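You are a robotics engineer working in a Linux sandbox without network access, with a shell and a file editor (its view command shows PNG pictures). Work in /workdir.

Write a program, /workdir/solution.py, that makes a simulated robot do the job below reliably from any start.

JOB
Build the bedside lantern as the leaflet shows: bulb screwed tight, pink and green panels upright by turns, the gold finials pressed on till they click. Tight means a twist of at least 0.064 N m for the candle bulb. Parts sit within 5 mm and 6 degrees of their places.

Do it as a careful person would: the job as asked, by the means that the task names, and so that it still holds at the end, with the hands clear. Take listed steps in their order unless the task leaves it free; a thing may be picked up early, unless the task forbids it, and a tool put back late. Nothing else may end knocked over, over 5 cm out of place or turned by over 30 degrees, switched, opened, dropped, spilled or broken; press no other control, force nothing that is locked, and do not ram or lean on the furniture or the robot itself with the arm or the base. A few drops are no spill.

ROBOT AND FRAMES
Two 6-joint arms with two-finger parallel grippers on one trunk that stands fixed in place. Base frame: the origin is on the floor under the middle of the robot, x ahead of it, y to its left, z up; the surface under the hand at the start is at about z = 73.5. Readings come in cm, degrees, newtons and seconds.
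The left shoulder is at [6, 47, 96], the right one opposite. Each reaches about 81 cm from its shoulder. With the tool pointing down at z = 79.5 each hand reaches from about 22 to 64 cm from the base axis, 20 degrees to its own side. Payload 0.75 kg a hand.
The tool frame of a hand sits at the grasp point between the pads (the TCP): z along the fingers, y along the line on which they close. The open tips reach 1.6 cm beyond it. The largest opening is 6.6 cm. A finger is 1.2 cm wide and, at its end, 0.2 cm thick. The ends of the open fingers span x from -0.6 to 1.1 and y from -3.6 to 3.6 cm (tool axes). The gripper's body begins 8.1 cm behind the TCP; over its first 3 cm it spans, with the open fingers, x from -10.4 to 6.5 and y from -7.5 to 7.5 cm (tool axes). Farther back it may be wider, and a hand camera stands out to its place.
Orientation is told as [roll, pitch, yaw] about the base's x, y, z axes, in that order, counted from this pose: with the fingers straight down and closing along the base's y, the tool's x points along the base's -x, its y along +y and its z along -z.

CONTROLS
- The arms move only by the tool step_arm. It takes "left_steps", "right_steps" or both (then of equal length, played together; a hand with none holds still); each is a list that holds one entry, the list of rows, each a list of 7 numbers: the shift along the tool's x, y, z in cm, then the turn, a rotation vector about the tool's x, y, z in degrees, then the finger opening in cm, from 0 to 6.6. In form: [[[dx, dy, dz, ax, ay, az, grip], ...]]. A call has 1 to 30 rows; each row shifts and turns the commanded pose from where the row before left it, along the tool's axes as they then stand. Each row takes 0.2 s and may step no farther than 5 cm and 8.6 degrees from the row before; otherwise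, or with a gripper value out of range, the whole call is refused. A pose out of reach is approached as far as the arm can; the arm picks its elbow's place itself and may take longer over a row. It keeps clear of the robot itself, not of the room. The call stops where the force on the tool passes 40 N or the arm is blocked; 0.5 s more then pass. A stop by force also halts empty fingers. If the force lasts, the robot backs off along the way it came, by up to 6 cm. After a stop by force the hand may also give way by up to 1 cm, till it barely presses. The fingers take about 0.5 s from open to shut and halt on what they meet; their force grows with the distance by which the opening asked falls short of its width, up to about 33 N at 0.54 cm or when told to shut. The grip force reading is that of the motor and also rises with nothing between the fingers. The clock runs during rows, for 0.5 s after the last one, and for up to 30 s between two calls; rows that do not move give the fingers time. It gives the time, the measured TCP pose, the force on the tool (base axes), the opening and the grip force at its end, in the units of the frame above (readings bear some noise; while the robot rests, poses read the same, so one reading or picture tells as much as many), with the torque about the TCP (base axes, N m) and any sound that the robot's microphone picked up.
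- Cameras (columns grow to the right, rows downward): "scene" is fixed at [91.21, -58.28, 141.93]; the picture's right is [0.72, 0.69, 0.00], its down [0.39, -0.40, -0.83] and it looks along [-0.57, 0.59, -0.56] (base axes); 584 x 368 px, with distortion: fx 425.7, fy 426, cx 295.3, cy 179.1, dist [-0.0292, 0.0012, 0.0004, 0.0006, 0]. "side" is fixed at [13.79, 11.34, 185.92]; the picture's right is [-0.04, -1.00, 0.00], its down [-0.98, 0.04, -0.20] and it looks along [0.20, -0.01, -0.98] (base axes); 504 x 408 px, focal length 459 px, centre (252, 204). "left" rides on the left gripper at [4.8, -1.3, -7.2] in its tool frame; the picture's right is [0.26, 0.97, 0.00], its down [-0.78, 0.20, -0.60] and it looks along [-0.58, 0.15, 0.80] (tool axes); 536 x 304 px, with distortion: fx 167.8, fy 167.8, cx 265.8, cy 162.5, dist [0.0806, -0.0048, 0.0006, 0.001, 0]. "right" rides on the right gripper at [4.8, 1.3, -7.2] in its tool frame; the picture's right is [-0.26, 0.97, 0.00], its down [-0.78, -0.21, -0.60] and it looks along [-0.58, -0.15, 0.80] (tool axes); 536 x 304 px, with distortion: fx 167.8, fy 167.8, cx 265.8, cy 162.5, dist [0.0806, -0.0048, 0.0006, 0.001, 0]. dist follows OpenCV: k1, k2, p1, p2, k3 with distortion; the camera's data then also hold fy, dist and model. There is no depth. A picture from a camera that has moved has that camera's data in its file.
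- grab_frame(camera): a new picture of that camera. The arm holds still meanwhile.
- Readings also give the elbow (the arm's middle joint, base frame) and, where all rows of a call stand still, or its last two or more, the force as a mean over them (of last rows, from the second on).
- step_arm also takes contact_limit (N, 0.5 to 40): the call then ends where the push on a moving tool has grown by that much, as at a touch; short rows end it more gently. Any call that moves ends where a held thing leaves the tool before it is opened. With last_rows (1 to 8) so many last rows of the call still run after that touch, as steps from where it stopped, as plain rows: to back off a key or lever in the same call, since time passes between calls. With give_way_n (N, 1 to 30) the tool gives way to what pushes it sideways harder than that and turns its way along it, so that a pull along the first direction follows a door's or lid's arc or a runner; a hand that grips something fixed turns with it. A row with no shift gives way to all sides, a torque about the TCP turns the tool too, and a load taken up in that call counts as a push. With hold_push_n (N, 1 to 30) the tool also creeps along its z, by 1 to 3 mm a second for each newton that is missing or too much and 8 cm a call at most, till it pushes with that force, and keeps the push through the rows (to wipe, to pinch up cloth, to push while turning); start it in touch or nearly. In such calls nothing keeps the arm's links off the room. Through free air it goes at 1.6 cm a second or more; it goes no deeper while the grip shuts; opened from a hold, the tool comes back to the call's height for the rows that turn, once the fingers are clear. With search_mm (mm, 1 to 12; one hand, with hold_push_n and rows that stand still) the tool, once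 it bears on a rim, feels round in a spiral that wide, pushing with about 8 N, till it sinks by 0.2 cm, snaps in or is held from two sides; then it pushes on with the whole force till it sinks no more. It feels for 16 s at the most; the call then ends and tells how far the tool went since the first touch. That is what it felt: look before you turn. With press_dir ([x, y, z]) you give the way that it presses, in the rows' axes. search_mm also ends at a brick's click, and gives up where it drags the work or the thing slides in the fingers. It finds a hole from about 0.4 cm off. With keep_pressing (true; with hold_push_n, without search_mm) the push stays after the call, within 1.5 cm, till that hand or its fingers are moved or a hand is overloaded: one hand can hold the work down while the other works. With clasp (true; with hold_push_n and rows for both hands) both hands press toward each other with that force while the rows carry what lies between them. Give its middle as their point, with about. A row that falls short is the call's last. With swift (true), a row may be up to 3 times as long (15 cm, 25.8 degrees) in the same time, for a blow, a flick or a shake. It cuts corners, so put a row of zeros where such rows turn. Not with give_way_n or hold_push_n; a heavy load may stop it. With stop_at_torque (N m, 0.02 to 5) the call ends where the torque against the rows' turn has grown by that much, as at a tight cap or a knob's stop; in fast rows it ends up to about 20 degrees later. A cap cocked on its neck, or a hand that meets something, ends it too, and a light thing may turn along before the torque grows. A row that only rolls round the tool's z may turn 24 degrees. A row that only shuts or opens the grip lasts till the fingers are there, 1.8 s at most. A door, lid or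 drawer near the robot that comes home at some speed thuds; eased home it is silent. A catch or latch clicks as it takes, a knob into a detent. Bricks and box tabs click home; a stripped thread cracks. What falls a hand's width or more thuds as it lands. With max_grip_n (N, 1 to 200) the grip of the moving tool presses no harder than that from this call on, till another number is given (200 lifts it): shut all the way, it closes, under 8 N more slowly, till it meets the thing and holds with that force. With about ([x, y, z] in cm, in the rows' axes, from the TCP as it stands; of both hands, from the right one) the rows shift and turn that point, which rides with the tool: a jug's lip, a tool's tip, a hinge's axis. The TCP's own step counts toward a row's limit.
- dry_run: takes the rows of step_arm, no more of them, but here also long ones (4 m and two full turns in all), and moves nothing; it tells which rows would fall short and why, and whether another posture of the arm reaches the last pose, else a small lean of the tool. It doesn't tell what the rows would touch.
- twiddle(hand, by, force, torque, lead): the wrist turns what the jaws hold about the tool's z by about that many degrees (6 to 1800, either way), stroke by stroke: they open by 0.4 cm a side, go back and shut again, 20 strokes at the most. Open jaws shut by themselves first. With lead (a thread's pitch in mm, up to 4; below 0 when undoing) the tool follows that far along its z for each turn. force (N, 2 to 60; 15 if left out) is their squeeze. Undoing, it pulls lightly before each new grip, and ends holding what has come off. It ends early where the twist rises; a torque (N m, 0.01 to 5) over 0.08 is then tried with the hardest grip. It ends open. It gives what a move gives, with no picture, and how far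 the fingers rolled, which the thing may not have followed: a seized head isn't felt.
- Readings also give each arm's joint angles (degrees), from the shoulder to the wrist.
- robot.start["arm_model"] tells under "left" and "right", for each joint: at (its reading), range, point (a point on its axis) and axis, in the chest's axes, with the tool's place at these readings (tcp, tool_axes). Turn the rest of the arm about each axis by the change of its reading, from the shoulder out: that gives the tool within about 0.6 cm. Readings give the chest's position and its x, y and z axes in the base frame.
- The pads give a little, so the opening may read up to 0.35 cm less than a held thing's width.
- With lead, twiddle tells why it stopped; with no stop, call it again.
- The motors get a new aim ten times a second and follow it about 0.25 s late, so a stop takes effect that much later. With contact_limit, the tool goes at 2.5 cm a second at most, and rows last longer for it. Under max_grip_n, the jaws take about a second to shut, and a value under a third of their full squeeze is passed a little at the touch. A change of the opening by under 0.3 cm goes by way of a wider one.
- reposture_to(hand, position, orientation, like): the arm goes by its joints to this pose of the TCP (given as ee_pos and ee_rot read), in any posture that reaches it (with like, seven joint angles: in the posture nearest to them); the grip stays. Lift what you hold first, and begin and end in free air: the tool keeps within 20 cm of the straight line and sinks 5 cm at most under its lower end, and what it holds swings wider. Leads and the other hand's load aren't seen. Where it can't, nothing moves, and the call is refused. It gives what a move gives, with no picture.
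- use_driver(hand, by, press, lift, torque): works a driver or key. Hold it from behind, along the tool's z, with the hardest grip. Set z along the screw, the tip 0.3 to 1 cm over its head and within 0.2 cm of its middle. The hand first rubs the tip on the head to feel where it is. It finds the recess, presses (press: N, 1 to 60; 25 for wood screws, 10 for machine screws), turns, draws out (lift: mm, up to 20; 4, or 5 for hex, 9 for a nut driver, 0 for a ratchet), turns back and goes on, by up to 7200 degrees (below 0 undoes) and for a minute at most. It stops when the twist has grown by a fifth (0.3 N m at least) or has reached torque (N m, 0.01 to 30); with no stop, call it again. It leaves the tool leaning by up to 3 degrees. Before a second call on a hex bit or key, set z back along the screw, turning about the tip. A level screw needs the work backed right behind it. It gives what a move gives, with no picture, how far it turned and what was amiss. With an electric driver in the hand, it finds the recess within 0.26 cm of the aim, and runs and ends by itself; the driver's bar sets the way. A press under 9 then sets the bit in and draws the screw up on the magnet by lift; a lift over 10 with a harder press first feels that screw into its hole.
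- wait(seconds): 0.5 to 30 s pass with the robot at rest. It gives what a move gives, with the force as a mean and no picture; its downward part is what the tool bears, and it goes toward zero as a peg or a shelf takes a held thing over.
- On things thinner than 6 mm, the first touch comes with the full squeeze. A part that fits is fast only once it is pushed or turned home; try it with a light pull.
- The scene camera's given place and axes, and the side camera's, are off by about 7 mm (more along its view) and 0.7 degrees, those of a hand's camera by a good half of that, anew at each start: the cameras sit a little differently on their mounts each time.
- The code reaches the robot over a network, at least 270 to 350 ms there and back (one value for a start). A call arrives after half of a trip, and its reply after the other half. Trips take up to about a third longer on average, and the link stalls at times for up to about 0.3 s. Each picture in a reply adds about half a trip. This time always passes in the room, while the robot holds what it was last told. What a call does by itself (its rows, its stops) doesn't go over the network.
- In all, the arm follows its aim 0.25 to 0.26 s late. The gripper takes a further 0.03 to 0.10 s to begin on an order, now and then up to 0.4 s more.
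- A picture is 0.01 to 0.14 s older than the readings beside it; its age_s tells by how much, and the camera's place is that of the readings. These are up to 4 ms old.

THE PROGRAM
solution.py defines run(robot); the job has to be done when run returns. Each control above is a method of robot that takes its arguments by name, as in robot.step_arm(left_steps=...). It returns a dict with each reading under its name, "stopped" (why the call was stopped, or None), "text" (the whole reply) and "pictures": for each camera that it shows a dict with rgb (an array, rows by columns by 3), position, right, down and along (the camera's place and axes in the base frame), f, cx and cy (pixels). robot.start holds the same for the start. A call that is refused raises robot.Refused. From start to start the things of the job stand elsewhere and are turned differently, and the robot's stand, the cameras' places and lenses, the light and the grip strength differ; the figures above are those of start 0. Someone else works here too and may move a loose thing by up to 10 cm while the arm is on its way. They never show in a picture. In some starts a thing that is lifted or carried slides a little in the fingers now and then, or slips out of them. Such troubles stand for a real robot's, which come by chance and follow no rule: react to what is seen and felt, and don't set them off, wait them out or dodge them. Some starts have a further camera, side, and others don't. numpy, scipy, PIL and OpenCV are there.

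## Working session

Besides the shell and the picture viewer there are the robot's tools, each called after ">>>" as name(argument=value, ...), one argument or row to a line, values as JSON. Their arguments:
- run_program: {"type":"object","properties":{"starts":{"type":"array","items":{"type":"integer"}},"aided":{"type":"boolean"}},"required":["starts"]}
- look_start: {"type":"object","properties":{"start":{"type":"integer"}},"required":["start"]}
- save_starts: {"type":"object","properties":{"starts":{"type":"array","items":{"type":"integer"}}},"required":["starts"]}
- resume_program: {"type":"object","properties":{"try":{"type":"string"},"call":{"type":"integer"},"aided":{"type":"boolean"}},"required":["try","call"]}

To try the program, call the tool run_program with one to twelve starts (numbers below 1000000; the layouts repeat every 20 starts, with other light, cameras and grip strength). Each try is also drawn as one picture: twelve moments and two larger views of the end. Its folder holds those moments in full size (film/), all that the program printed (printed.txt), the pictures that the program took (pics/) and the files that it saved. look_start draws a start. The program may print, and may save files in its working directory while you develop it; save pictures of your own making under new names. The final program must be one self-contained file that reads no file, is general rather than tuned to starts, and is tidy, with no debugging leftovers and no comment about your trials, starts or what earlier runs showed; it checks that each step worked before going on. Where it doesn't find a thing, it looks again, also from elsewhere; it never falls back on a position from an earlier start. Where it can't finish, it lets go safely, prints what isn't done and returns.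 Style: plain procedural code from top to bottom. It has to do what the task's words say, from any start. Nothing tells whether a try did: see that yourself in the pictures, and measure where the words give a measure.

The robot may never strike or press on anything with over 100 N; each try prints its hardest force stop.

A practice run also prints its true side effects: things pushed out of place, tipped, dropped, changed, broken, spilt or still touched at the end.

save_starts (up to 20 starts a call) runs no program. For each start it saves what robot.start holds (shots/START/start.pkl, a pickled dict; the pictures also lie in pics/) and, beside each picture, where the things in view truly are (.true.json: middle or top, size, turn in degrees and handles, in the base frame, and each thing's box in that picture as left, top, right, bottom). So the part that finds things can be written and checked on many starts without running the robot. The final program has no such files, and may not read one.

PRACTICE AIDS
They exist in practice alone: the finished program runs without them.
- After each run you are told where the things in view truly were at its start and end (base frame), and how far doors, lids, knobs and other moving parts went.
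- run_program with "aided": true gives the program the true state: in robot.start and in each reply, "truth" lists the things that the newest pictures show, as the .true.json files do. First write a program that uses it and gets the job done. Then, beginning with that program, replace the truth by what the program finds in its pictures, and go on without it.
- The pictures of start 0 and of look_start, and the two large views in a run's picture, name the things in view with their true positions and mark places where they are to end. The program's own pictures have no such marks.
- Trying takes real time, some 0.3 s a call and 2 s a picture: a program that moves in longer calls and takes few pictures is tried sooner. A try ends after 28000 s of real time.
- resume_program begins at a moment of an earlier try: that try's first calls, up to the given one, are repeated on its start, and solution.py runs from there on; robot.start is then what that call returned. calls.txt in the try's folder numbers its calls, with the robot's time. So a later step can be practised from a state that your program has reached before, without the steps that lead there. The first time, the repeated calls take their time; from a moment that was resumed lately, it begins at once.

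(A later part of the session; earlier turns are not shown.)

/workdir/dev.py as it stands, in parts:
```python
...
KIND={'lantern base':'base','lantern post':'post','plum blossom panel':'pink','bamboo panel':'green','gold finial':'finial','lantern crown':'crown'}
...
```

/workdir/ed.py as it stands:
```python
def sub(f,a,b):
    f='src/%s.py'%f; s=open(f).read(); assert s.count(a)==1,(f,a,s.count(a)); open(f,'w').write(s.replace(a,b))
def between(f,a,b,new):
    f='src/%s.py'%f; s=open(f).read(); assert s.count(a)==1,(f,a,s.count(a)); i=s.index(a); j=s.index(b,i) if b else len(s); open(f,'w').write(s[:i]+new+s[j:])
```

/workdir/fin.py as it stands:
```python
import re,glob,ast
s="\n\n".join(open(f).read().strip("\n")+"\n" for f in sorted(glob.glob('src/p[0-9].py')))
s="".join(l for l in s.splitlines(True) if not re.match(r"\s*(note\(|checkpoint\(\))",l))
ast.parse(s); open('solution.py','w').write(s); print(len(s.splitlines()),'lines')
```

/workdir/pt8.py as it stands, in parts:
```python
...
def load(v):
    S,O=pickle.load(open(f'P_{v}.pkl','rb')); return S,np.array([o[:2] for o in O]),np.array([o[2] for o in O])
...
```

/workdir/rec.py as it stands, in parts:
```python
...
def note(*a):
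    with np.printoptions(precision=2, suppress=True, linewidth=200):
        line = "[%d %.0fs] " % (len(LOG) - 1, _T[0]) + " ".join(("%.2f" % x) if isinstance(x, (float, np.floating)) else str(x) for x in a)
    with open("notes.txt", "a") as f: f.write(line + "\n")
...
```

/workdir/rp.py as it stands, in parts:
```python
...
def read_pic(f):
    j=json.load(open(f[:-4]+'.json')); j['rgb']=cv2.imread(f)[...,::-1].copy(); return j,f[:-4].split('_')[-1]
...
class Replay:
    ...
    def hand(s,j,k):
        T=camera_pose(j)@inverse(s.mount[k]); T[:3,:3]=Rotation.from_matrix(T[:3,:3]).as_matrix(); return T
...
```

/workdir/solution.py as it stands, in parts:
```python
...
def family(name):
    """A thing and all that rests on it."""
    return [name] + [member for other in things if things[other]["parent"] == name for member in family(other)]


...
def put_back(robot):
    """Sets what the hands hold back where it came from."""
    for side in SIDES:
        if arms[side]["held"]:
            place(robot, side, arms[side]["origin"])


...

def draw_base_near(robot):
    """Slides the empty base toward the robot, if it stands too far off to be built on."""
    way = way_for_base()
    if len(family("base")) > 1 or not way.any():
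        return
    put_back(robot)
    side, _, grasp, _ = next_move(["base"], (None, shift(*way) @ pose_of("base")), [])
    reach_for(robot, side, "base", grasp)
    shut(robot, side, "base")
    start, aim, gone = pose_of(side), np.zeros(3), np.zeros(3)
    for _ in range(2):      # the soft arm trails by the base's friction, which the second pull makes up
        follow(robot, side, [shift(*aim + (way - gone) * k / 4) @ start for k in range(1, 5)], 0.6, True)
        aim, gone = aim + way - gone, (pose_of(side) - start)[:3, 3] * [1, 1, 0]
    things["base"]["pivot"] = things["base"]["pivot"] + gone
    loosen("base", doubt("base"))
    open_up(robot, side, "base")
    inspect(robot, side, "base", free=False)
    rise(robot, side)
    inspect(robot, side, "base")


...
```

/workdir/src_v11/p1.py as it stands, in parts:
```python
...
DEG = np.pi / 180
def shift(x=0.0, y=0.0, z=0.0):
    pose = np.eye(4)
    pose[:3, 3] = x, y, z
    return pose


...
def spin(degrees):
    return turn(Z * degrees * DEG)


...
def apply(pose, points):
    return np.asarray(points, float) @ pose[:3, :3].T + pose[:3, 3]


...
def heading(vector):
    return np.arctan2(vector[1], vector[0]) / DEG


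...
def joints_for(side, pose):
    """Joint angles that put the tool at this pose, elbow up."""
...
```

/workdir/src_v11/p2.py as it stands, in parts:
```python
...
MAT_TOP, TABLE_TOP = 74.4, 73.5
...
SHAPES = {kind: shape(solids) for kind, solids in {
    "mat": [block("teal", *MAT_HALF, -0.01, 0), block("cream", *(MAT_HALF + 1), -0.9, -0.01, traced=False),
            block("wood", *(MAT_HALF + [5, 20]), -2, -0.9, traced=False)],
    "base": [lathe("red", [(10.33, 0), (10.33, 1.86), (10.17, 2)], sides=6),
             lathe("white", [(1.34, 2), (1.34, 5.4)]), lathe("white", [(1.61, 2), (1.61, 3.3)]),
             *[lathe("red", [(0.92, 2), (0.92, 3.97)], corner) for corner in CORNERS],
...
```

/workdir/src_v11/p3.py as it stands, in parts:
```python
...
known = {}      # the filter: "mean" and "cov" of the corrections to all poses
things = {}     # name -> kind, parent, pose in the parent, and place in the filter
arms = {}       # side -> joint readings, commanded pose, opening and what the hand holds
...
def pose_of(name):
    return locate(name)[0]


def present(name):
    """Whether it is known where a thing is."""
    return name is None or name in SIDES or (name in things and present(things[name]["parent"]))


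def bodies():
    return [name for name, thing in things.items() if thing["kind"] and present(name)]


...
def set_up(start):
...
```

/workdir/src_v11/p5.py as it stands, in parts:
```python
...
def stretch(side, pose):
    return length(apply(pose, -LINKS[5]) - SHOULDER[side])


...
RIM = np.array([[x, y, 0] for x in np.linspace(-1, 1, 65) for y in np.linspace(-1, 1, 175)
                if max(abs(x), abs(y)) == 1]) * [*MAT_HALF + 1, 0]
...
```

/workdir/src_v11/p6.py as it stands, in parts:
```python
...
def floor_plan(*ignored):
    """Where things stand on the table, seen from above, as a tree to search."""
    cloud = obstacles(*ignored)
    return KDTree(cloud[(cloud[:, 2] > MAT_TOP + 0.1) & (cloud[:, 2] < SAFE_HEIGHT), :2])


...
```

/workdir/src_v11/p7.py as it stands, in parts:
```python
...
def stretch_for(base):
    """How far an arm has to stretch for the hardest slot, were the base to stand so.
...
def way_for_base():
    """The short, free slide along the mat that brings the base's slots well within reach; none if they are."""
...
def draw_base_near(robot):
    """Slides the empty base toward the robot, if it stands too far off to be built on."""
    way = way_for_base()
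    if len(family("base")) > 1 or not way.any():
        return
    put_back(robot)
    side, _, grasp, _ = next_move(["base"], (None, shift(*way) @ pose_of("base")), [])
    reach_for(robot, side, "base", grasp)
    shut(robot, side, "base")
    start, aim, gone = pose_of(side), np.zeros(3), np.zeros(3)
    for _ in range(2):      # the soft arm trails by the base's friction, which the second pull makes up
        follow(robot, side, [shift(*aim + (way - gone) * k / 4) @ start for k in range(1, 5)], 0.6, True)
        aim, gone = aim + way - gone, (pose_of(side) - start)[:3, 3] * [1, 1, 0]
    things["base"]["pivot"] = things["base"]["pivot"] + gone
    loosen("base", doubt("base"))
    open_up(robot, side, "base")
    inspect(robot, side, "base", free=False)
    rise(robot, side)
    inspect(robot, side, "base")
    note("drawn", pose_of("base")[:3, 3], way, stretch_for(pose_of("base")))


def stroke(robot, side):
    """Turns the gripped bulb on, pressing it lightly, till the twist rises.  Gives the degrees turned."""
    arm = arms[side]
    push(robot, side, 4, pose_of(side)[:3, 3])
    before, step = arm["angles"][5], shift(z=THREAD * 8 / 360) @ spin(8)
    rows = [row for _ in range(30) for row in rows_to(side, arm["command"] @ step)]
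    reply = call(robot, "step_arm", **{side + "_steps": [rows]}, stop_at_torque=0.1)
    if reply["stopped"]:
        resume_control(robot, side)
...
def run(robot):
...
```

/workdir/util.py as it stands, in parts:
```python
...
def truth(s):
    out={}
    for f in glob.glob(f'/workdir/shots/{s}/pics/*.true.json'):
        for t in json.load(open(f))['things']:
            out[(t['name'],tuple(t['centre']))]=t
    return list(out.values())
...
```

```bash
cd /workdir; cat src/p3.py | sed -n 1,140p; cat fake.py; cat rec.py
```

```text
# ---------------------------------------------------------------- what is known

STATE_SIZE = 6 * 56
PLAY = np.array([0.06, 0.06, 0.06, 0.1, 0.1, 0.1])     # degrees of error that come and go in each joint
FADE = 10                                              # degrees of travel over which they change
known = {}      # the filter: "mean" and "cov" of the corrections to all poses
things = {}     # name -> kind, parent, pose in the parent, and place in the filter
arms = {}       # side -> joint readings, commanded pose, opening and what the hand holds


class Trouble(Exception):
    """A step didn't work."""


def declare(name, spread, kind=None, parent=None, pose=np.eye(4), pivot=None):
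    """Enters a thing into the filter, or enters it anew.

    The spread tells how unsure its pose is, along and about the parent's axes: 3 x cm, 3 x degrees."""
    taken = {thing["slot"].start for other, thing in things.items() if other != name}
    first = min(set(range(0, STATE_SIZE, 6)) - taken)
    slot, pivot = slice(first, first + 6), pose[:3, 3] if pivot is None else pivot
    things[name] = {"kind": kind, "parent": parent, "pivot": pivot, "pose": shift(*-pivot) @ pose, "slot": slot}
    known["mean"][slot] = known["cov"][slot] = known["cov"][:, slot] = 0
    loosen(name, spread)


def loosen(name, spread):
    slot = things[name]["slot"]
    known["cov"][slot, slot] += np.diag(spread) ** 2


def joint_errors(side, load):
    offset, flex, play = (known["mean"][things[f"{side} {what}"]["slot"]] for what in ("offset", "flex", "play"))
    return (offset + flex * load + play) * DEG


def locate(name):
    """True pose of a thing or hand, and how its twist follows from the filter's state."""
    if name is None:
        return np.eye(4), np.zeros((6, STATE_SIZE))
    if name in SIDES:
        angles = arms[name]["angles"]
        load = chain(name, angles)[2]
        pose, twists, _ = chain(name, angles + joint_errors(name, load))
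        jacobian = np.zeros((6, STATE_SIZE))
        for what, gain in (("offset", 1), ("flex", load), ("play", 1)):
            jacobian[:, things[f"{name} {what}"]["slot"]] = twists * gain * DEG
        return pose, jacobian
    if name not in things:
        raise Trouble(f"the {name} isn't to be seen")
    thing = things[name]
    pose, jacobian = locate(thing["parent"])
    change = known["mean"][thing["slot"]]
    pose = pose @ shift(*thing["pivot"] + change[:3])
    axes = pose[:3, :3]
    jacobian[:, thing["slot"]] = np.block([[axes, np.cross(pose[:3, 3], axes.T).T * DEG], [0 * axes, axes * DEG]])
    return pose @ turn(change[3:] * DEG) @ thing["pose"], jacobian


def pose_of(name):
    return locate(name)[0]


def present(name):
    """Whether it is known where a thing is."""
    return name is None or name in SIDES or (name in things and present(things[name]["parent"]))


def bodies():
    return [name for name, thing in things.items() if thing["kind"] and present(name)]


def family(name):
    """A thing and all that rests on it."""
    return [name] + [member for other in things if things[other]["parent"] == name for member in family(other)]


def loose(name):
    return things[name]["parent"] in (None, "mat")


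def carrier(name):
    """The hand that a thing rides on, if any."""
    parent = things[name]["parent"]
    return parent if parent in SIDES or parent is None else carrier(parent)


# ---------------------------------------------------------------- pictures

def camera_pose(picture):
    pose = shift(*picture["position"])
    pose[:3, :3] = np.transpose([picture["right"], picture["down"], picture["along"]])
    return pose


def project(picture, eye, points):
    """Pixels of these points, and which of them lie in the picture."""
    local = apply(inverse(eye), points)
    depth = np.maximum(local[..., 2], 1e-3)
    x, y = np.clip(local[..., 0] / depth, -2.2, 2.2), np.clip(local[..., 1] / depth, -2.2, 2.2)
    k1, k2, p1, p2, _ = picture["dist"] if picture.get("dist") is not None else np.zeros(5)
    r2 = x * x + y * y
    gain = 1 + k1 * r2 + k2 * r2 * r2
    u = picture["f"] * (x * gain + 2 * p1 * x * y + p2 * (r2 + 2 * x * x)) + picture["cx"]
    v = picture.get("fy", picture["f"]) * (y * gain + p1 * (r2 + 2 * y * y) + 2 * p2 * x * y) + picture["cy"]
    height, width = picture["rgb"].shape[:2]
    inside = (local[..., 2] > 1) & (u > 2) & (u < width - 3) & (v > 2) & (v < height - 3)
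    return np.stack([u, v], -1).astype(np.float32), inside


def sample(image, pixels):
    return cv2.remap(image, pixels[..., 0], pixels[..., 1], cv2.INTER_CUBIC, borderMode=cv2.BORDER_REPLICATE)


def ramp(value, low, high):
    return np.clip((value - low) / (high - low), 0, 1)


def likeness(chroma, colour):
    """How surely each pixel has this colour."""
    warm, yellow, light = np.moveaxis(chroma, -1, 0)[:3]
    total = light / CHROMA[2, 0] + 30
    warm, yellow = warm / total, yellow / total
    if colour == "teal":
        return ramp(warm, -0.005, -0.025) * ramp(yellow, 0.1, 0.07)
    if colour == "red":
        return ramp(warm - 1.2 * yellow, 0.015, 0.05)
    if colour == "pink":
        return ramp(warm - 1.2 * yellow, 0.015, 0.05) * ramp(warm, 0.26, 0.18)
    if colour == "green":
        return ramp(yellow, 0.06, 0.09) * ramp(warm, 0.035, 0.015)
    if colour == "white":
        return ramp(abs(warm), 0.04, 0.02) * ramp(yellow, 0.07, 0.045) * ramp(total, 300, 420)
    if colour == "wood":
        return ramp(yellow, 0.08, 0.11) * ramp(warm, 0.05, 0.08) * ramp(warm, 0.25, 0.2)
    return ramp(yellow - 0.5 * warm, 0.08, 0.16) * ramp(warm, -0.02, 0.02)


def cast(origin, targets, poses):
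    """For rays from origin through targets: where each first meets a body (1 at the target), and its colour."""
# kinematic dry run of the whole job on a layout's truth
from dev import *
import dev
class Fake:
    class Refused(Exception): pass
    def __init__(s,n):
        s.start=load(n); s.q={k:joints_for(k,read_pose(s.start,k)) for k in SIDES}; s.cmd={k:read_pose(s.start,k) for k in SIDES}; s.op={k:6.6 for k in SIDES}; s.t=0; s.turned=0; s.n=0; s.room=2
    def reply(s,stopped=None,text=''):
        r=dict(stopped=stopped,text=text,time=s.t); s.n+=1
        for k in SIDES:
            T=chain(k,s.q[k])[0]; r[k+'_ee_pos']=T[:3,3]; r[k+'_ee_rot']=Rotation.from_matrix((T@DOWN)[:3,:3]).as_euler('xyz',degrees=True)
            r[k+'_opening']=s.op[k]; r[k+'_contact_force']=[0,0,0]; r[k+'_moment']=[0,0,0]
        return r
    def settle(s,k):
        c=joints_for(k,s.cmd[k]); L=chain(k,c)[2]; c=c+SAG*L*DEG; F=(FRICTION+DRAG*abs(L))*DEG; s.q[k]=np.clip(s.q[k],c-F,c+F)
    def step_arm(s,**kw):
        k='left' if 'left_steps' in kw else 'right'; text=''; stopped=None
        rows=kw[k+'_steps'][0]; assert len(rows)<=30; s.t+=1+.2*len(rows)
        for r in rows:
            assert length(np.array(r[:3]))<=5 and length(np.array(r[3:6]))<=8.6
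            s.cmd[k]=s.cmd[k]@shift(*r[:3])@turn(np.array(r[3:6])*DEG)
            if len(rows)>1: s.settle(k)
            if stretch(k,s.cmd[k])>60.55: text='out of reach'
            q=joints_for(k,s.cmd[k])
            if (q<LIMITS[0]-3*DEG).any() or (q>LIMITS[1]+3*DEG).any(): print('   limit',k,q/DEG,s.cmd[k][:3,3],[f.name for f in __import__('traceback').extract_stack()[1:-3]])
            if 'stop_at_torque' in kw:
                s.turned+=8
                if s.turned>1080: stopped='torque'; break
            if r[6]==0 and s.op[k]>0 and not arms[k]['held']:
                T=chain(k,s.q[k])[0]; n=min([n for n in bodies() if kind_of(n) in WIDTH],key=lambda n:min(length((pose_of(n)@g)[:3,3]-T[:3,3]) for g in GRASPS[kind_of(n)]+SIDE_GRASPS.get(kind_of(n),[]))); s.op[k]=WIDTH[kind_of(n)]-.1
            elif r[6]>0: s.op[k]=r[6]
            if arms[k]['held'] and 'finial' in arms[k]['held'] and len(rows)==1: text='heard: snap'
            if len(rows)>6 and 'stop_at_torque' not in kw:
                T=chain(k,s.q[k])[0]; c=clearance(k,T,outfit(s.op[k]),s.cloud())
                if c<0.0 and 'draw_base_near' not in [f.name for f in __import__('traceback').extract_stack()]: print('   touch',k,'%.2f'%c,T[:3,3],arms[k]['held'])
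        return s.reply(stopped,text)
    def cloud(s):
        if getattr(s,'cn',None)!=s.n: s.cn=s.n; s.c=obstacles()
        return s.c
    def reposture_to(s,hand,position,orientation,like):
        s.cmd[hand]=read_pose({hand+'_ee_pos':position,hand+'_ee_rot':orientation},hand); s.settle(hand); return s.reply()
def fake_look(robot,side,free=True):
    arms[side]['aim']=None; robot.t+=.5; return {'match':{}}
dev.look=fake_look
dev.follow_print=lambda *a:None; dev.refit=lambda *a:False; dev.review=lambda p:None; dev.try_rests=lambda *a:None
def setup(n):
    robot=Fake(n); set_up(robot.start); find_mat(robot); M=pose_of('mat'); c={}
    for t in truth(n):
        k=KIND[t['name']]; c[k]=c.get(k,0)+1; name=NAMES[k][c[k]-1]; P=shift(*t['centre'][:2],MAT_TOP)@spin(t['yaw'])
        if k!='finial': declare(name,[0]*6,k,None,P)
        if k in HOLDERS: declare('holder of '+name,[0]*6,HOLDERS[k],None,P)
    B=pose_of('base')[:3,3]; b=apply(M,[9,-11,0])
    declare('bulb',[0]*6,'bulb',None,shift(*b)); declare('ring',[0]*6,'ring',None,M@shift(14,-5))
    for k,(x,y) in enumerate([(3.5,-38.5),(-7.5,-35.5),(-7.4,-44.7),(22.5-M[0,3],-45.6),(-13,-35.6),(1.2,-44.7)]):
        declare(f'finial {k+1}',[0]*6,'finial',None,M@shift(x,y)@shift(z=float(ground(apply(M,[x,y,0])))-MAT_TOP)@(lying(1.1,.85)[18] if (k==5 and n in(0,7,10,11)) or (k==2 and n==7) else np.eye(4)))
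    for k in SIDES: resume_control(robot,k)
    return robot
if __name__=='__main__':
  for n in map(int,sys.argv[1:]):
    robot=setup(n); plans=[]; t=time.time()
    dev.note=lambda *a: plans.append('%s%s%s%.0f/%.1f'%((a[2] or '-')[0].upper(),(a[3] or '--')[:2],a[4][:1].upper(),a[5] or 0,a[1])) if a[0]=='plan' else None
    print(n,'base',pose_of('base')[:2,3],[round(length(pose_of('base')[:2,3]-SHOULDER[k][:2])) for k in SIDES])
    try: survey(robot,0); survey(robot,1); build(robot); wind_up(robot); print(not_done())
    except Trouble as e: print('   TROUBLE',e)
    print('   ',' '.join(plans),'| %.0f s %d calls cpu %.0f'%(robot.t,robot.n,time.time()-t),flush=True)


import pickle, time, copy, traceback, base64, zlib
LOG = []
_CP = {}
def _strip(reply):
    out = dict(reply)
    if "pictures" in out:
        out["pictures"] = {k: {**p, "rgb": cv2.imencode(".png", p["rgb"], [cv2.IMWRITE_PNG_COMPRESSION, 1])[1]} for k, p in out["pictures"].items()}
    return out
def _arms(): return copy.deepcopy({k: {**a, 'print': None} for k, a in arms.items()})
def _snap():
    return dict(mean=known["mean"].copy(), sd=np.sqrt(abs(np.diag(known["cov"]))), things=copy.deepcopy(things), arms=_arms())
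def note(*a):
    with np.printoptions(precision=2, suppress=True, linewidth=200):
        line = "[%d %.0fs] " % (len(LOG) - 1, _T[0]) + " ".join(("%.2f" % x) if isinstance(x, (float, np.floating)) else str(x) for x in a)
    with open("notes.txt", "a") as f: f.write(line + "\n")
_T = [0]; _T0 = [0]; CAP = 2100
def checkpoint():
    _CP[len(LOG) - 1] = zlib.compress(pickle.dumps((known, things, _arms())))
    note("CHECKPOINT")
class Spy:
    def __init__(self, robot):
        self._r = robot; self.start = robot.start; self.Refused = robot.Refused
        LOG.append(dict(name="start", kw={}, out=_strip(robot.start)))
    def __getattr__(self, name):
        def f(**kw):
            pre = _arms()
            if _T[0] - _T0[0] > CAP or time.process_time() > 600: raise RuntimeError("dev cap")
            try: out = getattr(self._r, name)(**kw)
            except self._r.Refused as e:
                note("REFUSED", name, e); raise
            LOG.append(dict(name=name, kw=kw, out=_strip(out), arms=pre))
            _T[0] = out.get("time", _T[0])
            odd = [l for l in out.get("text", "").split("\n") if not l.startswith(("left_", "right_", "chest", "time", "left joints", "right joints"))] if name not in ("grab_frame", "dry_run") else []
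            if odd: note(name, odd)
            return out
        return f
_look = look
def look(robot, side, *a, **k):
    before = known["mean"].copy()
    picture = _look(robot, side, *a, **k)
    LOG[-1]["snaps"] = {side: dict(_snap(), before=before, match=picture.get("match"))}
    return picture
_run = run
def run(robot):
    t = time.process_time()
    try:
        robot = Spy(robot)
        if "RESUME" in globals():
            LOG.extend([dict(name="", kw={}, out={})] * RESUME[0])
            kn, th, ar = pickle.loads(zlib.decompress(base64.b64decode(RESUME[1])))
            things.update(th); arms.update(ar); known.update(kn)
            globals().get("experiment", build)(robot)
        else: _run(robot)
    except Exception:
        note(traceback.format_exc()); print(traceback.format_exc()[-200:])
    finally:
        note("cpu", time.process_time() - t)
        pickle.dump(LOG, open("log.pkl", "wb"))
        pickle.dump(_CP, open("cp.pkl", "wb"))
```

```bash
cd /workdir; cat > t10.py <<'E'
from rp import *
R=Replay('runs/029_start268')
for k in (48,50,55,57):
    j,c=read_pic(R.P[k][1]); T=R.hand(j,c); print(k,c,T[:3,3].round(2),T[:3,2].round(2),T[:3,1].round(2),'stretch %.1f'%stretch(c,T),(joints_for(c,T)/DEG).round(1))
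E
python t10.py; grep -l drawn runs/*/notes.txt | while read f; do echo $f; grep -h "drawn" $f; done
```

```text
48 right [52.24 -0.69 82.33] [ 0.25  0.38 -0.89] [-0.85  0.53 -0.02] stretch 56.6 [ 43.2  54.   53.    8.2  46.6 -19.4]
50 right [52.35 -0.36 79.57] [ 0.25  0.39 -0.89] [-0.85  0.52 -0.01] stretch 56.8 [ 43.2  57.4  51.8   9.1  44.6 -20.3]
55 right [48.98 -2.02 79.64] [ 0.26  0.38 -0.88] [-0.84  0.54 -0.01] stretch 53.1 [ 44.7  48.8  69.    8.8  35.2 -18.6]
57 right [49.13 -2.27 99.04] [ 0.28  0.38 -0.88] [-0.83  0.56 -0.02] stretch 56.8 [ 44.6  37.2  52.1   4.9  63.2 -12.9]
runs/012_start8/notes.txt
[45 99s] drawn [45.46 -3.83 74.38] [43.38 -2.26 74.4 ]
runs/013_start48/notes.txt
[45 99s] drawn [45.02 -3.68 74.39] [43.45 -2.29 74.4 ]
runs/014_start48/notes.txt
[43 100s] drawn [44.45 -3.14 74.39] [43.42 -2.31 74.4 ]
runs/018_start108/notes.txt
[43 94s] drawn [44.7  -3.43 74.4 ] [43.42 -2.29 74.4 ]
runs/019_start128/notes.txt
[43 104s] drawn [44.84 -3.47 74.39] [43.44 -2.31 74.4 ]
runs/020_start148/notes.txt
[90 196s] drawn [47.62 -3.15 74.39] [-3  3  0] 59.69
```

```bash
cd /workdir; cat > t11.py <<'E'
from rp import *
import pickle,copy
S=pickle.load(open('S268.pkl','rb')); R=Replay('runs/029_start268'); set_up(R.start)
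for K in (44,57):
    side,mean,cov,th,ar=S[K]; things.clear(); things.update(th); arms.update(ar); known['mean']=mean.copy()
    if not present('base'): side,mean,cov,th,ar=S[46]; things.clear(); things.update(th); arms.update(ar); known['mean']=mean.copy()
    base=pose_of('base'); room=floor_plan('base'); print(K,base[:2,3],heading(base[:3,0]),'room',room.query(base[:2,3])[0],'way',way_for_base(),'mat',pose_of('mat')[:2,3])
    for y in range(5,-6,-1):
        print('%3d'%y,' '.join('%4.1f/%4.1f'%(stretch_for(shift(x,y)@base),room.query(np.linspace(0,np.array([x,y]))+base[:2,3])[0].min()) for x in range(-12,1,1)))
for n in bodies(): print(n,pose_of(n)[:2,3].round(1),end='; ')
import matplotlib; matplotlib.use('Agg'); import matplotlib.pyplot as p
c=floor_plan('base').data; p.figure(figsize=(9,5)); p.plot(-c[:,1],c[:,0],'.',ms=2); b=apply(base,SHAPES['base']['cloud']); p.plot(-b[:,1],b[:,0],'r.',ms=2); m=apply(pose_of('mat'),RIM); p.plot(-m[:,1],m[:,0],'k.',ms=1); p.axis('equal'); p.savefig('v.png',dpi=100)
E
python t11.py
```

```text
44 [49.12 -4.82] 56.64366675483433 room 12.874638539546444 way [-3  3  0] mat [49.03 -4.36]
  5 50.3/ 9.5 50.9/ 9.4 51.6/ 9.4 52.3/ 9.6 53.0/ 9.8 53.7/10.0 54.4/ 9.7 55.1/ 9.5 55.9/ 9.5 56.6/ 9.5 57.3/ 9.6 58.1/ 9.8 58.9/ 9.8
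  4 51.0/10.5 51.6/10.4 52.3/10.4 53.0/10.6 53.7/10.7 54.4/10.9 55.1/10.7 55.8/10.5 56.5/10.5 57.2/10.5 58.0/10.6 58.7/10.8 59.5/10.8
  3 51.7/11.5 52.3/11.4 53.0/11.4 53.7/11.5 54.3/11.7 55.0/11.9 55.7/11.7 56.4/11.5 57.1/11.5 57.9/11.5 58.6/11.6 59.3/11.8 60.1/11.8
  2 52.4/12.5 53.1/12.4 53.7/12.4 54.4/12.5 55.0/12.7 55.7/12.9 56.4/12.6 57.1/12.5 57.8/12.5 58.5/12.5 59.2/12.6 60.0/12.8 60.7/12.7
  1 53.2/12.9 53.8/12.9 54.4/12.9 55.1/12.9 55.7/12.9 56.4/12.9 57.1/12.9 57.8/12.9 58.5/12.9 59.2/12.9 59.9/12.9 60.6/12.9 61.3/12.9
  0 53.9/12.9 54.5/12.9 55.1/12.9 55.8/12.9 56.4/12.9 57.1/12.9 57.8/12.9 58.4/12.9 59.1/12.9 59.8/12.9 60.5/12.9 61.3/12.9 62.0/12.9
 -1 54.6/12.4 55.3/12.3 55.9/12.3 56.5/12.2 57.1/12.1 57.8/12.0 58.5/11.9 59.1/12.0 59.8/12.1 60.5/12.3 61.2/12.6 61.9/12.4 62.6/12.0
 -2 55.4/11.8 56.0/11.6 56.6/11.5 57.2/11.3 57.9/11.1 58.5/11.0 59.2/10.9 59.8/11.0 60.5/11.1 61.2/11.3 61.9/11.6 62.6/11.5 63.3/11.0
 -3 55.5/11.1 56.2/10.9 57.0/10.6 57.7/10.3 58.5/10.1 59.2/10.0 59.9/ 9.9 60.5/10.0 61.2/10.1 61.9/10.4 62.6/10.7 63.3/10.6 64.0/10.1
 -4 55.5/10.3 56.0/10.0 56.6/ 9.7 57.2/ 9.4 57.9/ 9.1 58.7/ 9.0 59.5/ 8.9 60.3/ 9.0 61.1/ 9.2 62.0/ 9.4 62.8/ 9.7 63.6/ 9.8 64.4/ 9.3
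 -5 56.3/ 9.6 56.8/ 9.2 57.4/ 8.8 58.0/ 8.4 58.6/ 8.2 59.2/ 8.0 59.8/ 7.9 60.4/ 8.0 61.0/ 8.2 61.6/ 8.5 62.3/ 8.8 63.1/ 9.0 63.9/ 8.4
57 [49.38 -2.14] 50.36762860815267 room 12.0494426649192 way [-4  0  0] mat [49.05 -4.36]
  5 52.9/ 6.8 53.3/ 6.7 53.7/ 6.8 54.1/ 7.0 54.5/ 7.3 55.0/ 7.3 55.4/ 7.0 55.9/ 6.8 56.4/ 6.8 56.9/ 6.9 57.4/ 7.1 58.1/ 7.4 58.9/ 7.3
  4 52.0/ 7.8 52.4/ 7.7 52.8/ 7.8 53.2/ 7.9 53.7/ 8.2 54.1/ 8.3 54.6/ 8.0 55.4/ 7.8 56.1/ 7.8 56.9/ 7.9 57.7/ 8.0 58.4/ 8.3 59.2/ 8.2
  3 51.1/ 8.8 51.7/ 8.7 52.4/ 8.8 53.1/ 8.9 53.8/ 9.2 54.5/ 9.2 55.3/ 9.0 56.0/ 8.8 56.7/ 8.8 57.5/ 8.8 58.3/ 9.0 59.0/ 9.3 59.8/ 9.2
  2 51.7/ 9.8 52.4/ 9.7 53.1/ 9.8 53.8/ 9.9 54.5/10.1 55.2/10.2 55.9/10.0 56.6/ 9.8 57.4/ 9.8 58.1/ 9.8 58.9/10.0 59.6/10.2 60.4/10.1
  1 52.4/10.8 53.1/10.7 53.7/10.8 54.4/10.9 55.1/11.1 55.8/11.1 56.5/10.9 57.3/10.8 58.0/10.8 58.7/10.8 59.5/11.0 60.2/11.2 61.0/11.1
  0 53.1/11.7 53.8/11.7 54.4/11.8 55.1/11.8 55.8/11.8 56.5/11.8 57.2/11.8 57.9/11.8 58.6/11.8 59.4/11.8 60.1/12.0 60.8/12.0 61.6/12.0
 -1 53.8/12.0 54.5/12.0 55.1/12.0 55.8/12.0 56.5/12.0 57.2/12.0 57.9/12.0 58.6/12.0 59.3/12.0 60.0/12.0 60.7/12.0 61.5/12.0 62.2/12.0
 -2 54.5/12.0 55.2/12.0 55.8/12.0 56.5/12.0 57.2/12.0 57.8/12.0 58.5/12.0 59.2/12.0 59.9/12.0 60.6/12.0 61.4/12.0 62.1/12.0 62.8/12.0
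 -3 55.3/12.0 55.9/12.0 56.5/12.0 57.2/12.0 57.9/12.0 58.5/12.0 59.2/12.0 59.9/12.0 60.6/12.0 61.3/12.0 62.0/12.0 62.7/12.0 63.5/12.0
 -4 55.5/12.0 56.2/12.0 57.0/12.0 57.8/11.9 58.5/11.7 59.2/11.6 59.9/11.6 60.6/11.7 61.3/11.8 62.0/12.0 62.7/12.0 63.4/12.0 64.1/11.6
 -5 55.1/11.9 55.7/11.6 56.4/11.2 57.2/10.9 57.9/10.8 58.7/10.6 59.5/10.6 60.3/10.7 61.1/10.8 61.9/11.1 62.7/11.4 63.6/11.1 64.4/10.6
left finger- [29.6 40.7]; left finger+ [30.4 47.3]; right finger- [51.  -3.4]; right finger+ [47.4 -1.1]; mat [49.  -4.4]; crown [ 43.2 -26.9]; post 1 [38.5 10.6]; post 2 [49.  15.6]; post 3 [45.3 10.6]; post 4 [42.3 15.6]; post 5 [52.  10.6]; post 6 [35.5 15.6]; holder of post 1 [38.5 10.7]; holder of post 2 [49.1 15.7]; holder of post 3 [45.3 10.7]; holder of post 4 [42.2 15.7]; holder of post 5 [52.1 10.7]; holder of post 6 [35.5 15.6]; green 1 [43.6 22.8]; green 2 [51.5 31.4]; green 3 [35.5 31.3]; holder of green 1 [43.6 22.8]; holder of green 2 [51.6 31.3]; holder of green 3 [35.5 31.3]; pink 1 [43.5 31.3]; pink 2 [51.5 22.8]; holder of pink 1 [43.5 31.3]; holder of pink 2 [51.5 22.8]; bulb [ 54.7 -18.3]; finial 1 [ 45.4 -42.2]; finial 2 [ 51.8 -40.6]; finial 3 [ 45.8 -54.8]; finial 4 [ 53.5 -52.5]; finial 5 [ 36.2 -44.8]; finial 6 [ 36.2 -39.8]; ring [62.9 -9.3]; pink 3 [35.6 22.8]; holder of pink 3 [35.5 22.8]; base [49.4 -2.1]; Traceback (most recent call last):
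  File "/workdir/t11.py", line 11, in <module>
    import matplotlib; matplotlib.use('Agg'); import matplotlib.pyplot as p
    ^^^^^^^^^^^^^^^^^
ModuleNotFoundError: No module named 'matplotlib'
```

```bash
cd /workdir; cat > t12.py <<'E'
from rp import *
R=Replay('runs/029_start268',57)
dev.note=lambda *a: print(R.k,*a) if a[0] in('drawn','plan') else None; dev.checkpoint=lambda:None
_s=R.step_arm
def st(**kw):
    k='left' if 'left_steps' in kw else 'right'; print(R.k,k,len(kw[k+'_steps'][0]),'rows'); return _s(**kw)
R.step_arm=st
try: run(R)
except Done as e: print('done',e)
E
timeout 400 python t12.py | tail -24; head -3 runs/029_start268/calls.txt; ls runs/029_start268 runs/029_start268/film
```

```text
28 left 6 rows
30 plan 0.05942227282352998 right base  14.999999999999995
30 left 17 rows
30 right 18 rows
33 right 9 rows
Trouble: the base isn't where it was.
35 right 9 rows
35 right 6 rows
38 right 5 rows
40 right 6 rows
42 right 5 rows
44 plan 0.31148122596855615 right base  27.999999999999993
44 right 10 rows
46 right 10 rows
48 right 5 rows
50 right 1 rows
50 right 13 rows
50 right 7 rows
50 right 3 rows
55 right 11 rows
57 drawn [49.38 -2.14 74.38] [-6 -1  0] 61.58675423274439
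57 plan 0.3287280851729363 right bulb  14.999999999999995
57 right 8 rows
done 
1 0.9 s reposture_to
2 1.9 s reposture_to
3 5.6 s step_arm
runs/029_start268:
calls.txt
film
film.png
pics
printed.txt
solution.py

runs/029_start268/film:
00_0s.png
01_35s.png
02_90s.png
03_118s.png
04_171s.png
05_246s.png
06_348s.png
07_477s.png
08_654s.png
09_772s.png
10_908s.png
11_1059s.png
```

```bash
cd /workdir; cat > t13.py <<'E'
from fake import *
import re,glob
for n in range(20):
    t=[t for t in truth(n) if KIND[t['name']]=='base'][0]; P=shift(*t['centre'][:2],MAT_TOP)@spin(t['yaw'])
    print(n,np.round(t['centre'][:2],1),round(t['yaw']),[round(stretch_for(P@spin(a)),1) for a in (-30,-20,-10,0,10,20)])
for f in sorted(glob.glob('runs/02[038]*/notes.txt')):
    L=re.findall(r'\] bulb \[.*?\] \S+ \[\s*(\S+)\s+(\S+?)\s*\] (\S+)',open(f).read())
    if L: A=np.array(L,float); print(f[5:17],len(A),A[0].round(1),(A[-1]-A[0]).round(1))
E
python t13.py
```

```text
0 [39.   9.4] -89 [np.float64(56.4), np.float64(54.6), np.float64(55.8), np.float64(55.5), np.float64(56.0), np.float64(56.9)]
1 [38.7  5.2] -90 [np.float64(54.7), np.float64(56.2), np.float64(55.0), np.float64(53.0), np.float64(52.5), np.float64(53.8)]
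2 [37.5  5. ] -90 [np.float64(53.8), np.float64(55.3), np.float64(54.3), np.float64(52.3), np.float64(51.6), np.float64(53.5)]
3 [37.5  0. ] -90 [np.float64(50.2), np.float64(51.8), np.float64(53.6), np.float64(55.5), np.float64(53.6), np.float64(51.8)]
4 [37.5  0. ] -90 [np.float64(50.2), np.float64(51.8), np.float64(53.6), np.float64(55.5), np.float64(53.6), np.float64(51.8)]
5 [37.5  0. ] -90 [np.float64(50.2), np.float64(51.8), np.float64(53.6), np.float64(55.5), np.float64(53.6), np.float64(51.8)]
6 [39.2  0.8] -90 [np.float64(51.8), np.float64(53.5), np.float64(55.3), np.float64(56.2), np.float64(54.2), np.float64(52.4)]
7 [37.9 -0.7] -91 [np.float64(51.1), np.float64(51.4), np.float64(53.2), np.float64(55.1), np.float64(54.5), np.float64(52.7)]
8 [48.9 -4.9] -4 [np.float64(60.6), np.float64(62.4), np.float64(63.8), np.float64(62.0), np.float64(60.4), np.float64(59.2)]
9 [32.9 -3.8] -92 [np.float64(50.5), np.float64(52.0), np.float64(51.7), np.float64(53.3), np.float64(51.7), np.float64(52.0)]
10 [37.5 10. ] -90 [np.float64(55.1), np.float64(53.2), np.float64(54.9), np.float64(55.3), np.float64(55.6), np.float64(56.4)]
11 [32.5  0. ] -90 [np.float64(47.2), np.float64(48.7), np.float64(50.5), np.float64(52.2), np.float64(50.5), np.float64(48.7)]
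12 [38.   5.3] -90 [np.float64(54.3), np.float64(55.9), np.float64(54.4), np.float64(52.5), np.float64(52.1), np.float64(53.5)]
13 [28.8  3. ] -91 [np.float64(49.0), np.float64(48.6), np.float64(49.8), np.float64(48.5), np.float64(50.5), np.float64(50.7)]
14 [42.9  5.7] -91 [np.float64(57.6), np.float64(59.2), np.float64(58.2), np.float64(56.2), np.float64(55.2), np.float64(56.2)]
15 [37.5  0. ] -90 [np.float64(50.2), np.float64(51.8), np.float64(53.6), np.float64(55.5), np.float64(53.6), np.float64(51.8)]
16 [38.  11.4] -91 [np.float64(54.8), np.float64(53.0), np.float64(53.8), np.float64(55.5), np.float64(57.0), np.float64(56.4)]
17 [38.9  7. ] -89 [np.float64(56.3), np.float64(55.9), np.float64(53.9), np.float64(53.5), np.float64(54.0), np.float64(55.0)]
18 [39.6 -0.1] 84 [np.float64(52.6), np.float64(52.1), np.float64(53.8), np.float64(55.7), np.float64(56.3), np.float64(54.3)]
19 [32.8  3. ] -88 [np.float64(49.8), np.float64(51.3), np.float64(51.8), np.float64(50.1), np.float64(52.1), np.float64(51.2)]
020_start132 6 [37.9  5.4 29.3] [ 0.2 -0.2  0.2]
020_start133 6 [28.6  3.5 30.3] [-0.6  0.8  0.1]
020_start134 6 [42.7  6.1 29.7] [-0.2  0.4  0.9]
020_start135 6 [37.8 -0.4 28. ] [-0.  -0.   0.1]
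020_start136 6 [38.2 11.8 30.2] [-1.1  1.2  2. ]
020_start137 6 [39.   7.1 30.7] [ 0.1 -0.   0. ]
020_start138 6 [39.2 -0.3 24.5] [-0.2 -0.3 -0.1]
020_start139 6 [32.4  2.6 31. ] [ 0.2 -0.1 -0.1]
020_start140 6 [39.3  9.4 31.8] [-0.1  0.2  0.2]
020_start143 6 [36.9 -0.2 30. ] [ 0.2  0.3 -0.1]
020_start147 6 [37.6 -1.1 29.3] [-0.4 -0.8  0.4]
020_start148 6 [47.5 -3.2 57.5] [-0.2 -0.   0.2]
023_start160 6 [39.4  9.4 31.6] [-0.6  0.7 -0.3]
023_start161 6 [38.9  4.7 29.5] [-0.1  0.4 -0.3]
023_start162 6 [38.3  5.  30. ] [-0.2  0.2  0.1]
023_start164 6 [37.7 -0.6 29.2] [ 0.  -0.1 -0.1]
023_start165 6 [37.7 -0.1 29.6] [-0.1 -0.1 -0.4]
023_start166 6 [39.4  0.9 29.5] [-0.1  0.2 -0.3]
023_start167 6 [37.6 -1.2 29.5] [-0.   0.2  0.1]
023_start168 6 [46.  -2.6 -3.3] [-0.4 -0.2  0.8]
023_start169 6 [33.3 -4.1 27.9] [-0.2 -0.3 -0.4]
023_start170 6 [37.4 10.  30. ] [-0.2  0.2  0.3]
023_start171 6 [32.  -0.3 29.9] [-0.1 -0.1  0.1]
023_start173 6 [28.8  3.4 29.6] [-0.3  0.5  0.3]
028_start194 6 [42.7  6.1 29.4] [-0.8  0.8  0.1]
028_start202 6 [38.3  5.  30. ] [0.  0.  0.2]
028_start212 6 [38.   5.3 29.5] [-0.   0.2  0.3]
028_start213 6 [28.8  3.4 30.1] [-0.7  1.  -0.4]
028_start219 6 [32.4  2.8 32. ] [-0.3  0.4 -0.2]
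028_start223 6 [36.8 -0.2 30.4] [-0.1 -0.  -0. ]
028_start229 6 [33.1 -4.5 27.2] [-0.2 -0.2  0.2]
028_start234 6 [42.8  6.2 29.6] [-0.6  0.6  0.6]
028_start236 6 [38.3 11.8 30.4] [-0.4  0.4  0.4]
028_start244 6 [37.8 -0.5 29.5] [-0.1 -0.2  0.1]
028_start245 6 [37.6 -0.2 29.6] [-0.2 -0.4  0.2]
028_start247 6 [37.7 -1.1 29.2] [ 0.  -0.   0.3]
```

```bash
cd /workdir; cat > e12.py <<'E'
from ed import *
sub('p7','''def draw_base_near(robot):
    """Slides the empty base toward the robot, if it stands too far off to be built on."""
    way = way_for_base()
    if len(family("base")) > 1 or not way.any():
        return
    put_back(robot)
    side, _,''','''def slide_base(robot, way):
    """Takes the base by its lamp holder, slides it along the mat and looks where it has got to."""
    side, _,''')
sub('p7','''    note("drawn", pose_of("base")[:3, 3], way, stretch_for(pose_of("base")))
''','''    note("drawn", pose_of("base")[:3, 3], way, stretch_for(pose_of("base")))


def draw_base_near(robot):
    """Slides the empty base toward the robot, till it is seen to stand near enough to be built on."""
    for _ in range(5):
        if len(family("base")) > 1 or not way_for_base().any():
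            return
        put_back(robot)
        slide_base(robot, way_for_base())
''')
E
python e12.py; python fin.py; diff final_v11.py solution.py; nproc; (timeout 500 python fk2.py 0 4 > f0.txt 2>&1 &  timeout 500 python fk2.py 4 8 > f1.txt 2>&1 & timeout 500 python fk2.py 8 12 > f2.txt 2>&1 & wait); cut -c1-260 f0.txt f1.txt f2.txt
```

```text
1828 lines
1655,1660c1655,1656
< def draw_base_near(robot):
<     """Slides the empty base toward the robot, if it stands too far off to be built on."""
<     way = way_for_base()
<     if len(family("base")) > 1 or not way.any():
<         return
<     put_back(robot)
---
> def slide_base(robot, way):
>     """Takes the base by its lamp holder, slides it along the mat and looks where it has got to."""
1673a1670,1678
> 
> 
> def draw_base_near(robot):
>     """Slides the empty base toward the robot, till it is seen to stand near enough to be built on."""
>     for _ in range(5):
>         if len(family("base")) > 1 or not way_for_base().any():
>             return
>         put_back(robot)
>         slide_base(robot, way_for_base())
2
0 mat [47. 10.] base [43. 10.] bulb [59. 11.] lying []
    RfiR0/3.6 RfiR0/3.2 | 1217 s cpu 41
1 mat [33.  1.] base [32. -1.] bulb [ 40. -11.] lying []
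    LgrR0/4.1 | 1187 s cpu 41
2 mat [40. 12.] base [35. 12.] bulb [56.  3.] lying []
     | 1128 s cpu 37
3 mat [35.  6.] base [33.  5.] bulb [51.  7.] lying [(28.0, -38.0, -96)]
     | 1115 s cpu 38
4 mat [50.  7.] base [51.  7.] bulb [64.  8.] lying []
    DRAWN [-4  1] 58.9 LpiR0/5.4 RfiR0/3.7 RfiR0/3.4 | 1298 s cpu 43
5 mat [46. -6.] base [41. -5.] bulb [ 57. -20.] lying []
    LpiR10/4.3 LgrR10/4.8 | 1255 s cpu 54
6 mat [45.  3.] base [40.  3.] bulb [ 53. -12.] lying [(53.0, -40.0, -96)]
    LgrR0/4.2 | 1180 s cpu 41
7 mat [49. -4.] base [44. -4.] bulb [ 61. -17.] lying [(30.0, -39.0, -179)]
    LpiR20/5.0 LgrR20/4.4 RfiR90/5.9 | 1296 s cpu 49
8 mat [35.  9.] base [31.  9.] bulb [46. 10.] lying []
     | 1124 s cpu 45
9 mat [48.  1.] base [43.  1.] bulb [64. -8.] lying [(38.0, -43.0, -84)]
    DRAWN [-1  1] 57.7 LpiR0/4.3 | 1208 s cpu 48
10 mat [49. 12.] base [49. 13.] bulb [55. -2.] lying []
    DRAWN [-6  2] 57.9 RfiR0/3.5 | 1205 s cpu 46
11 mat [34. 12.] base [29. 13.] bulb [43.  7.] lying []
     | 1127 s cpu 33
```

```bash
cd /workdir; cp solution.py final_v12.py; rm -rf src_v12; cp -r src src_v12; md5sum solution.py; df -h /workdir | tail -1; free -m | head -2
```

```text
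b05083562f3ee880388abc0d0bda67e2  solution.py
/dev/vda        252G   15G   67G  19% /
               total        used        free      shared  buff/cache   available
Mem:            3984         385        3404          13         472        3599
```

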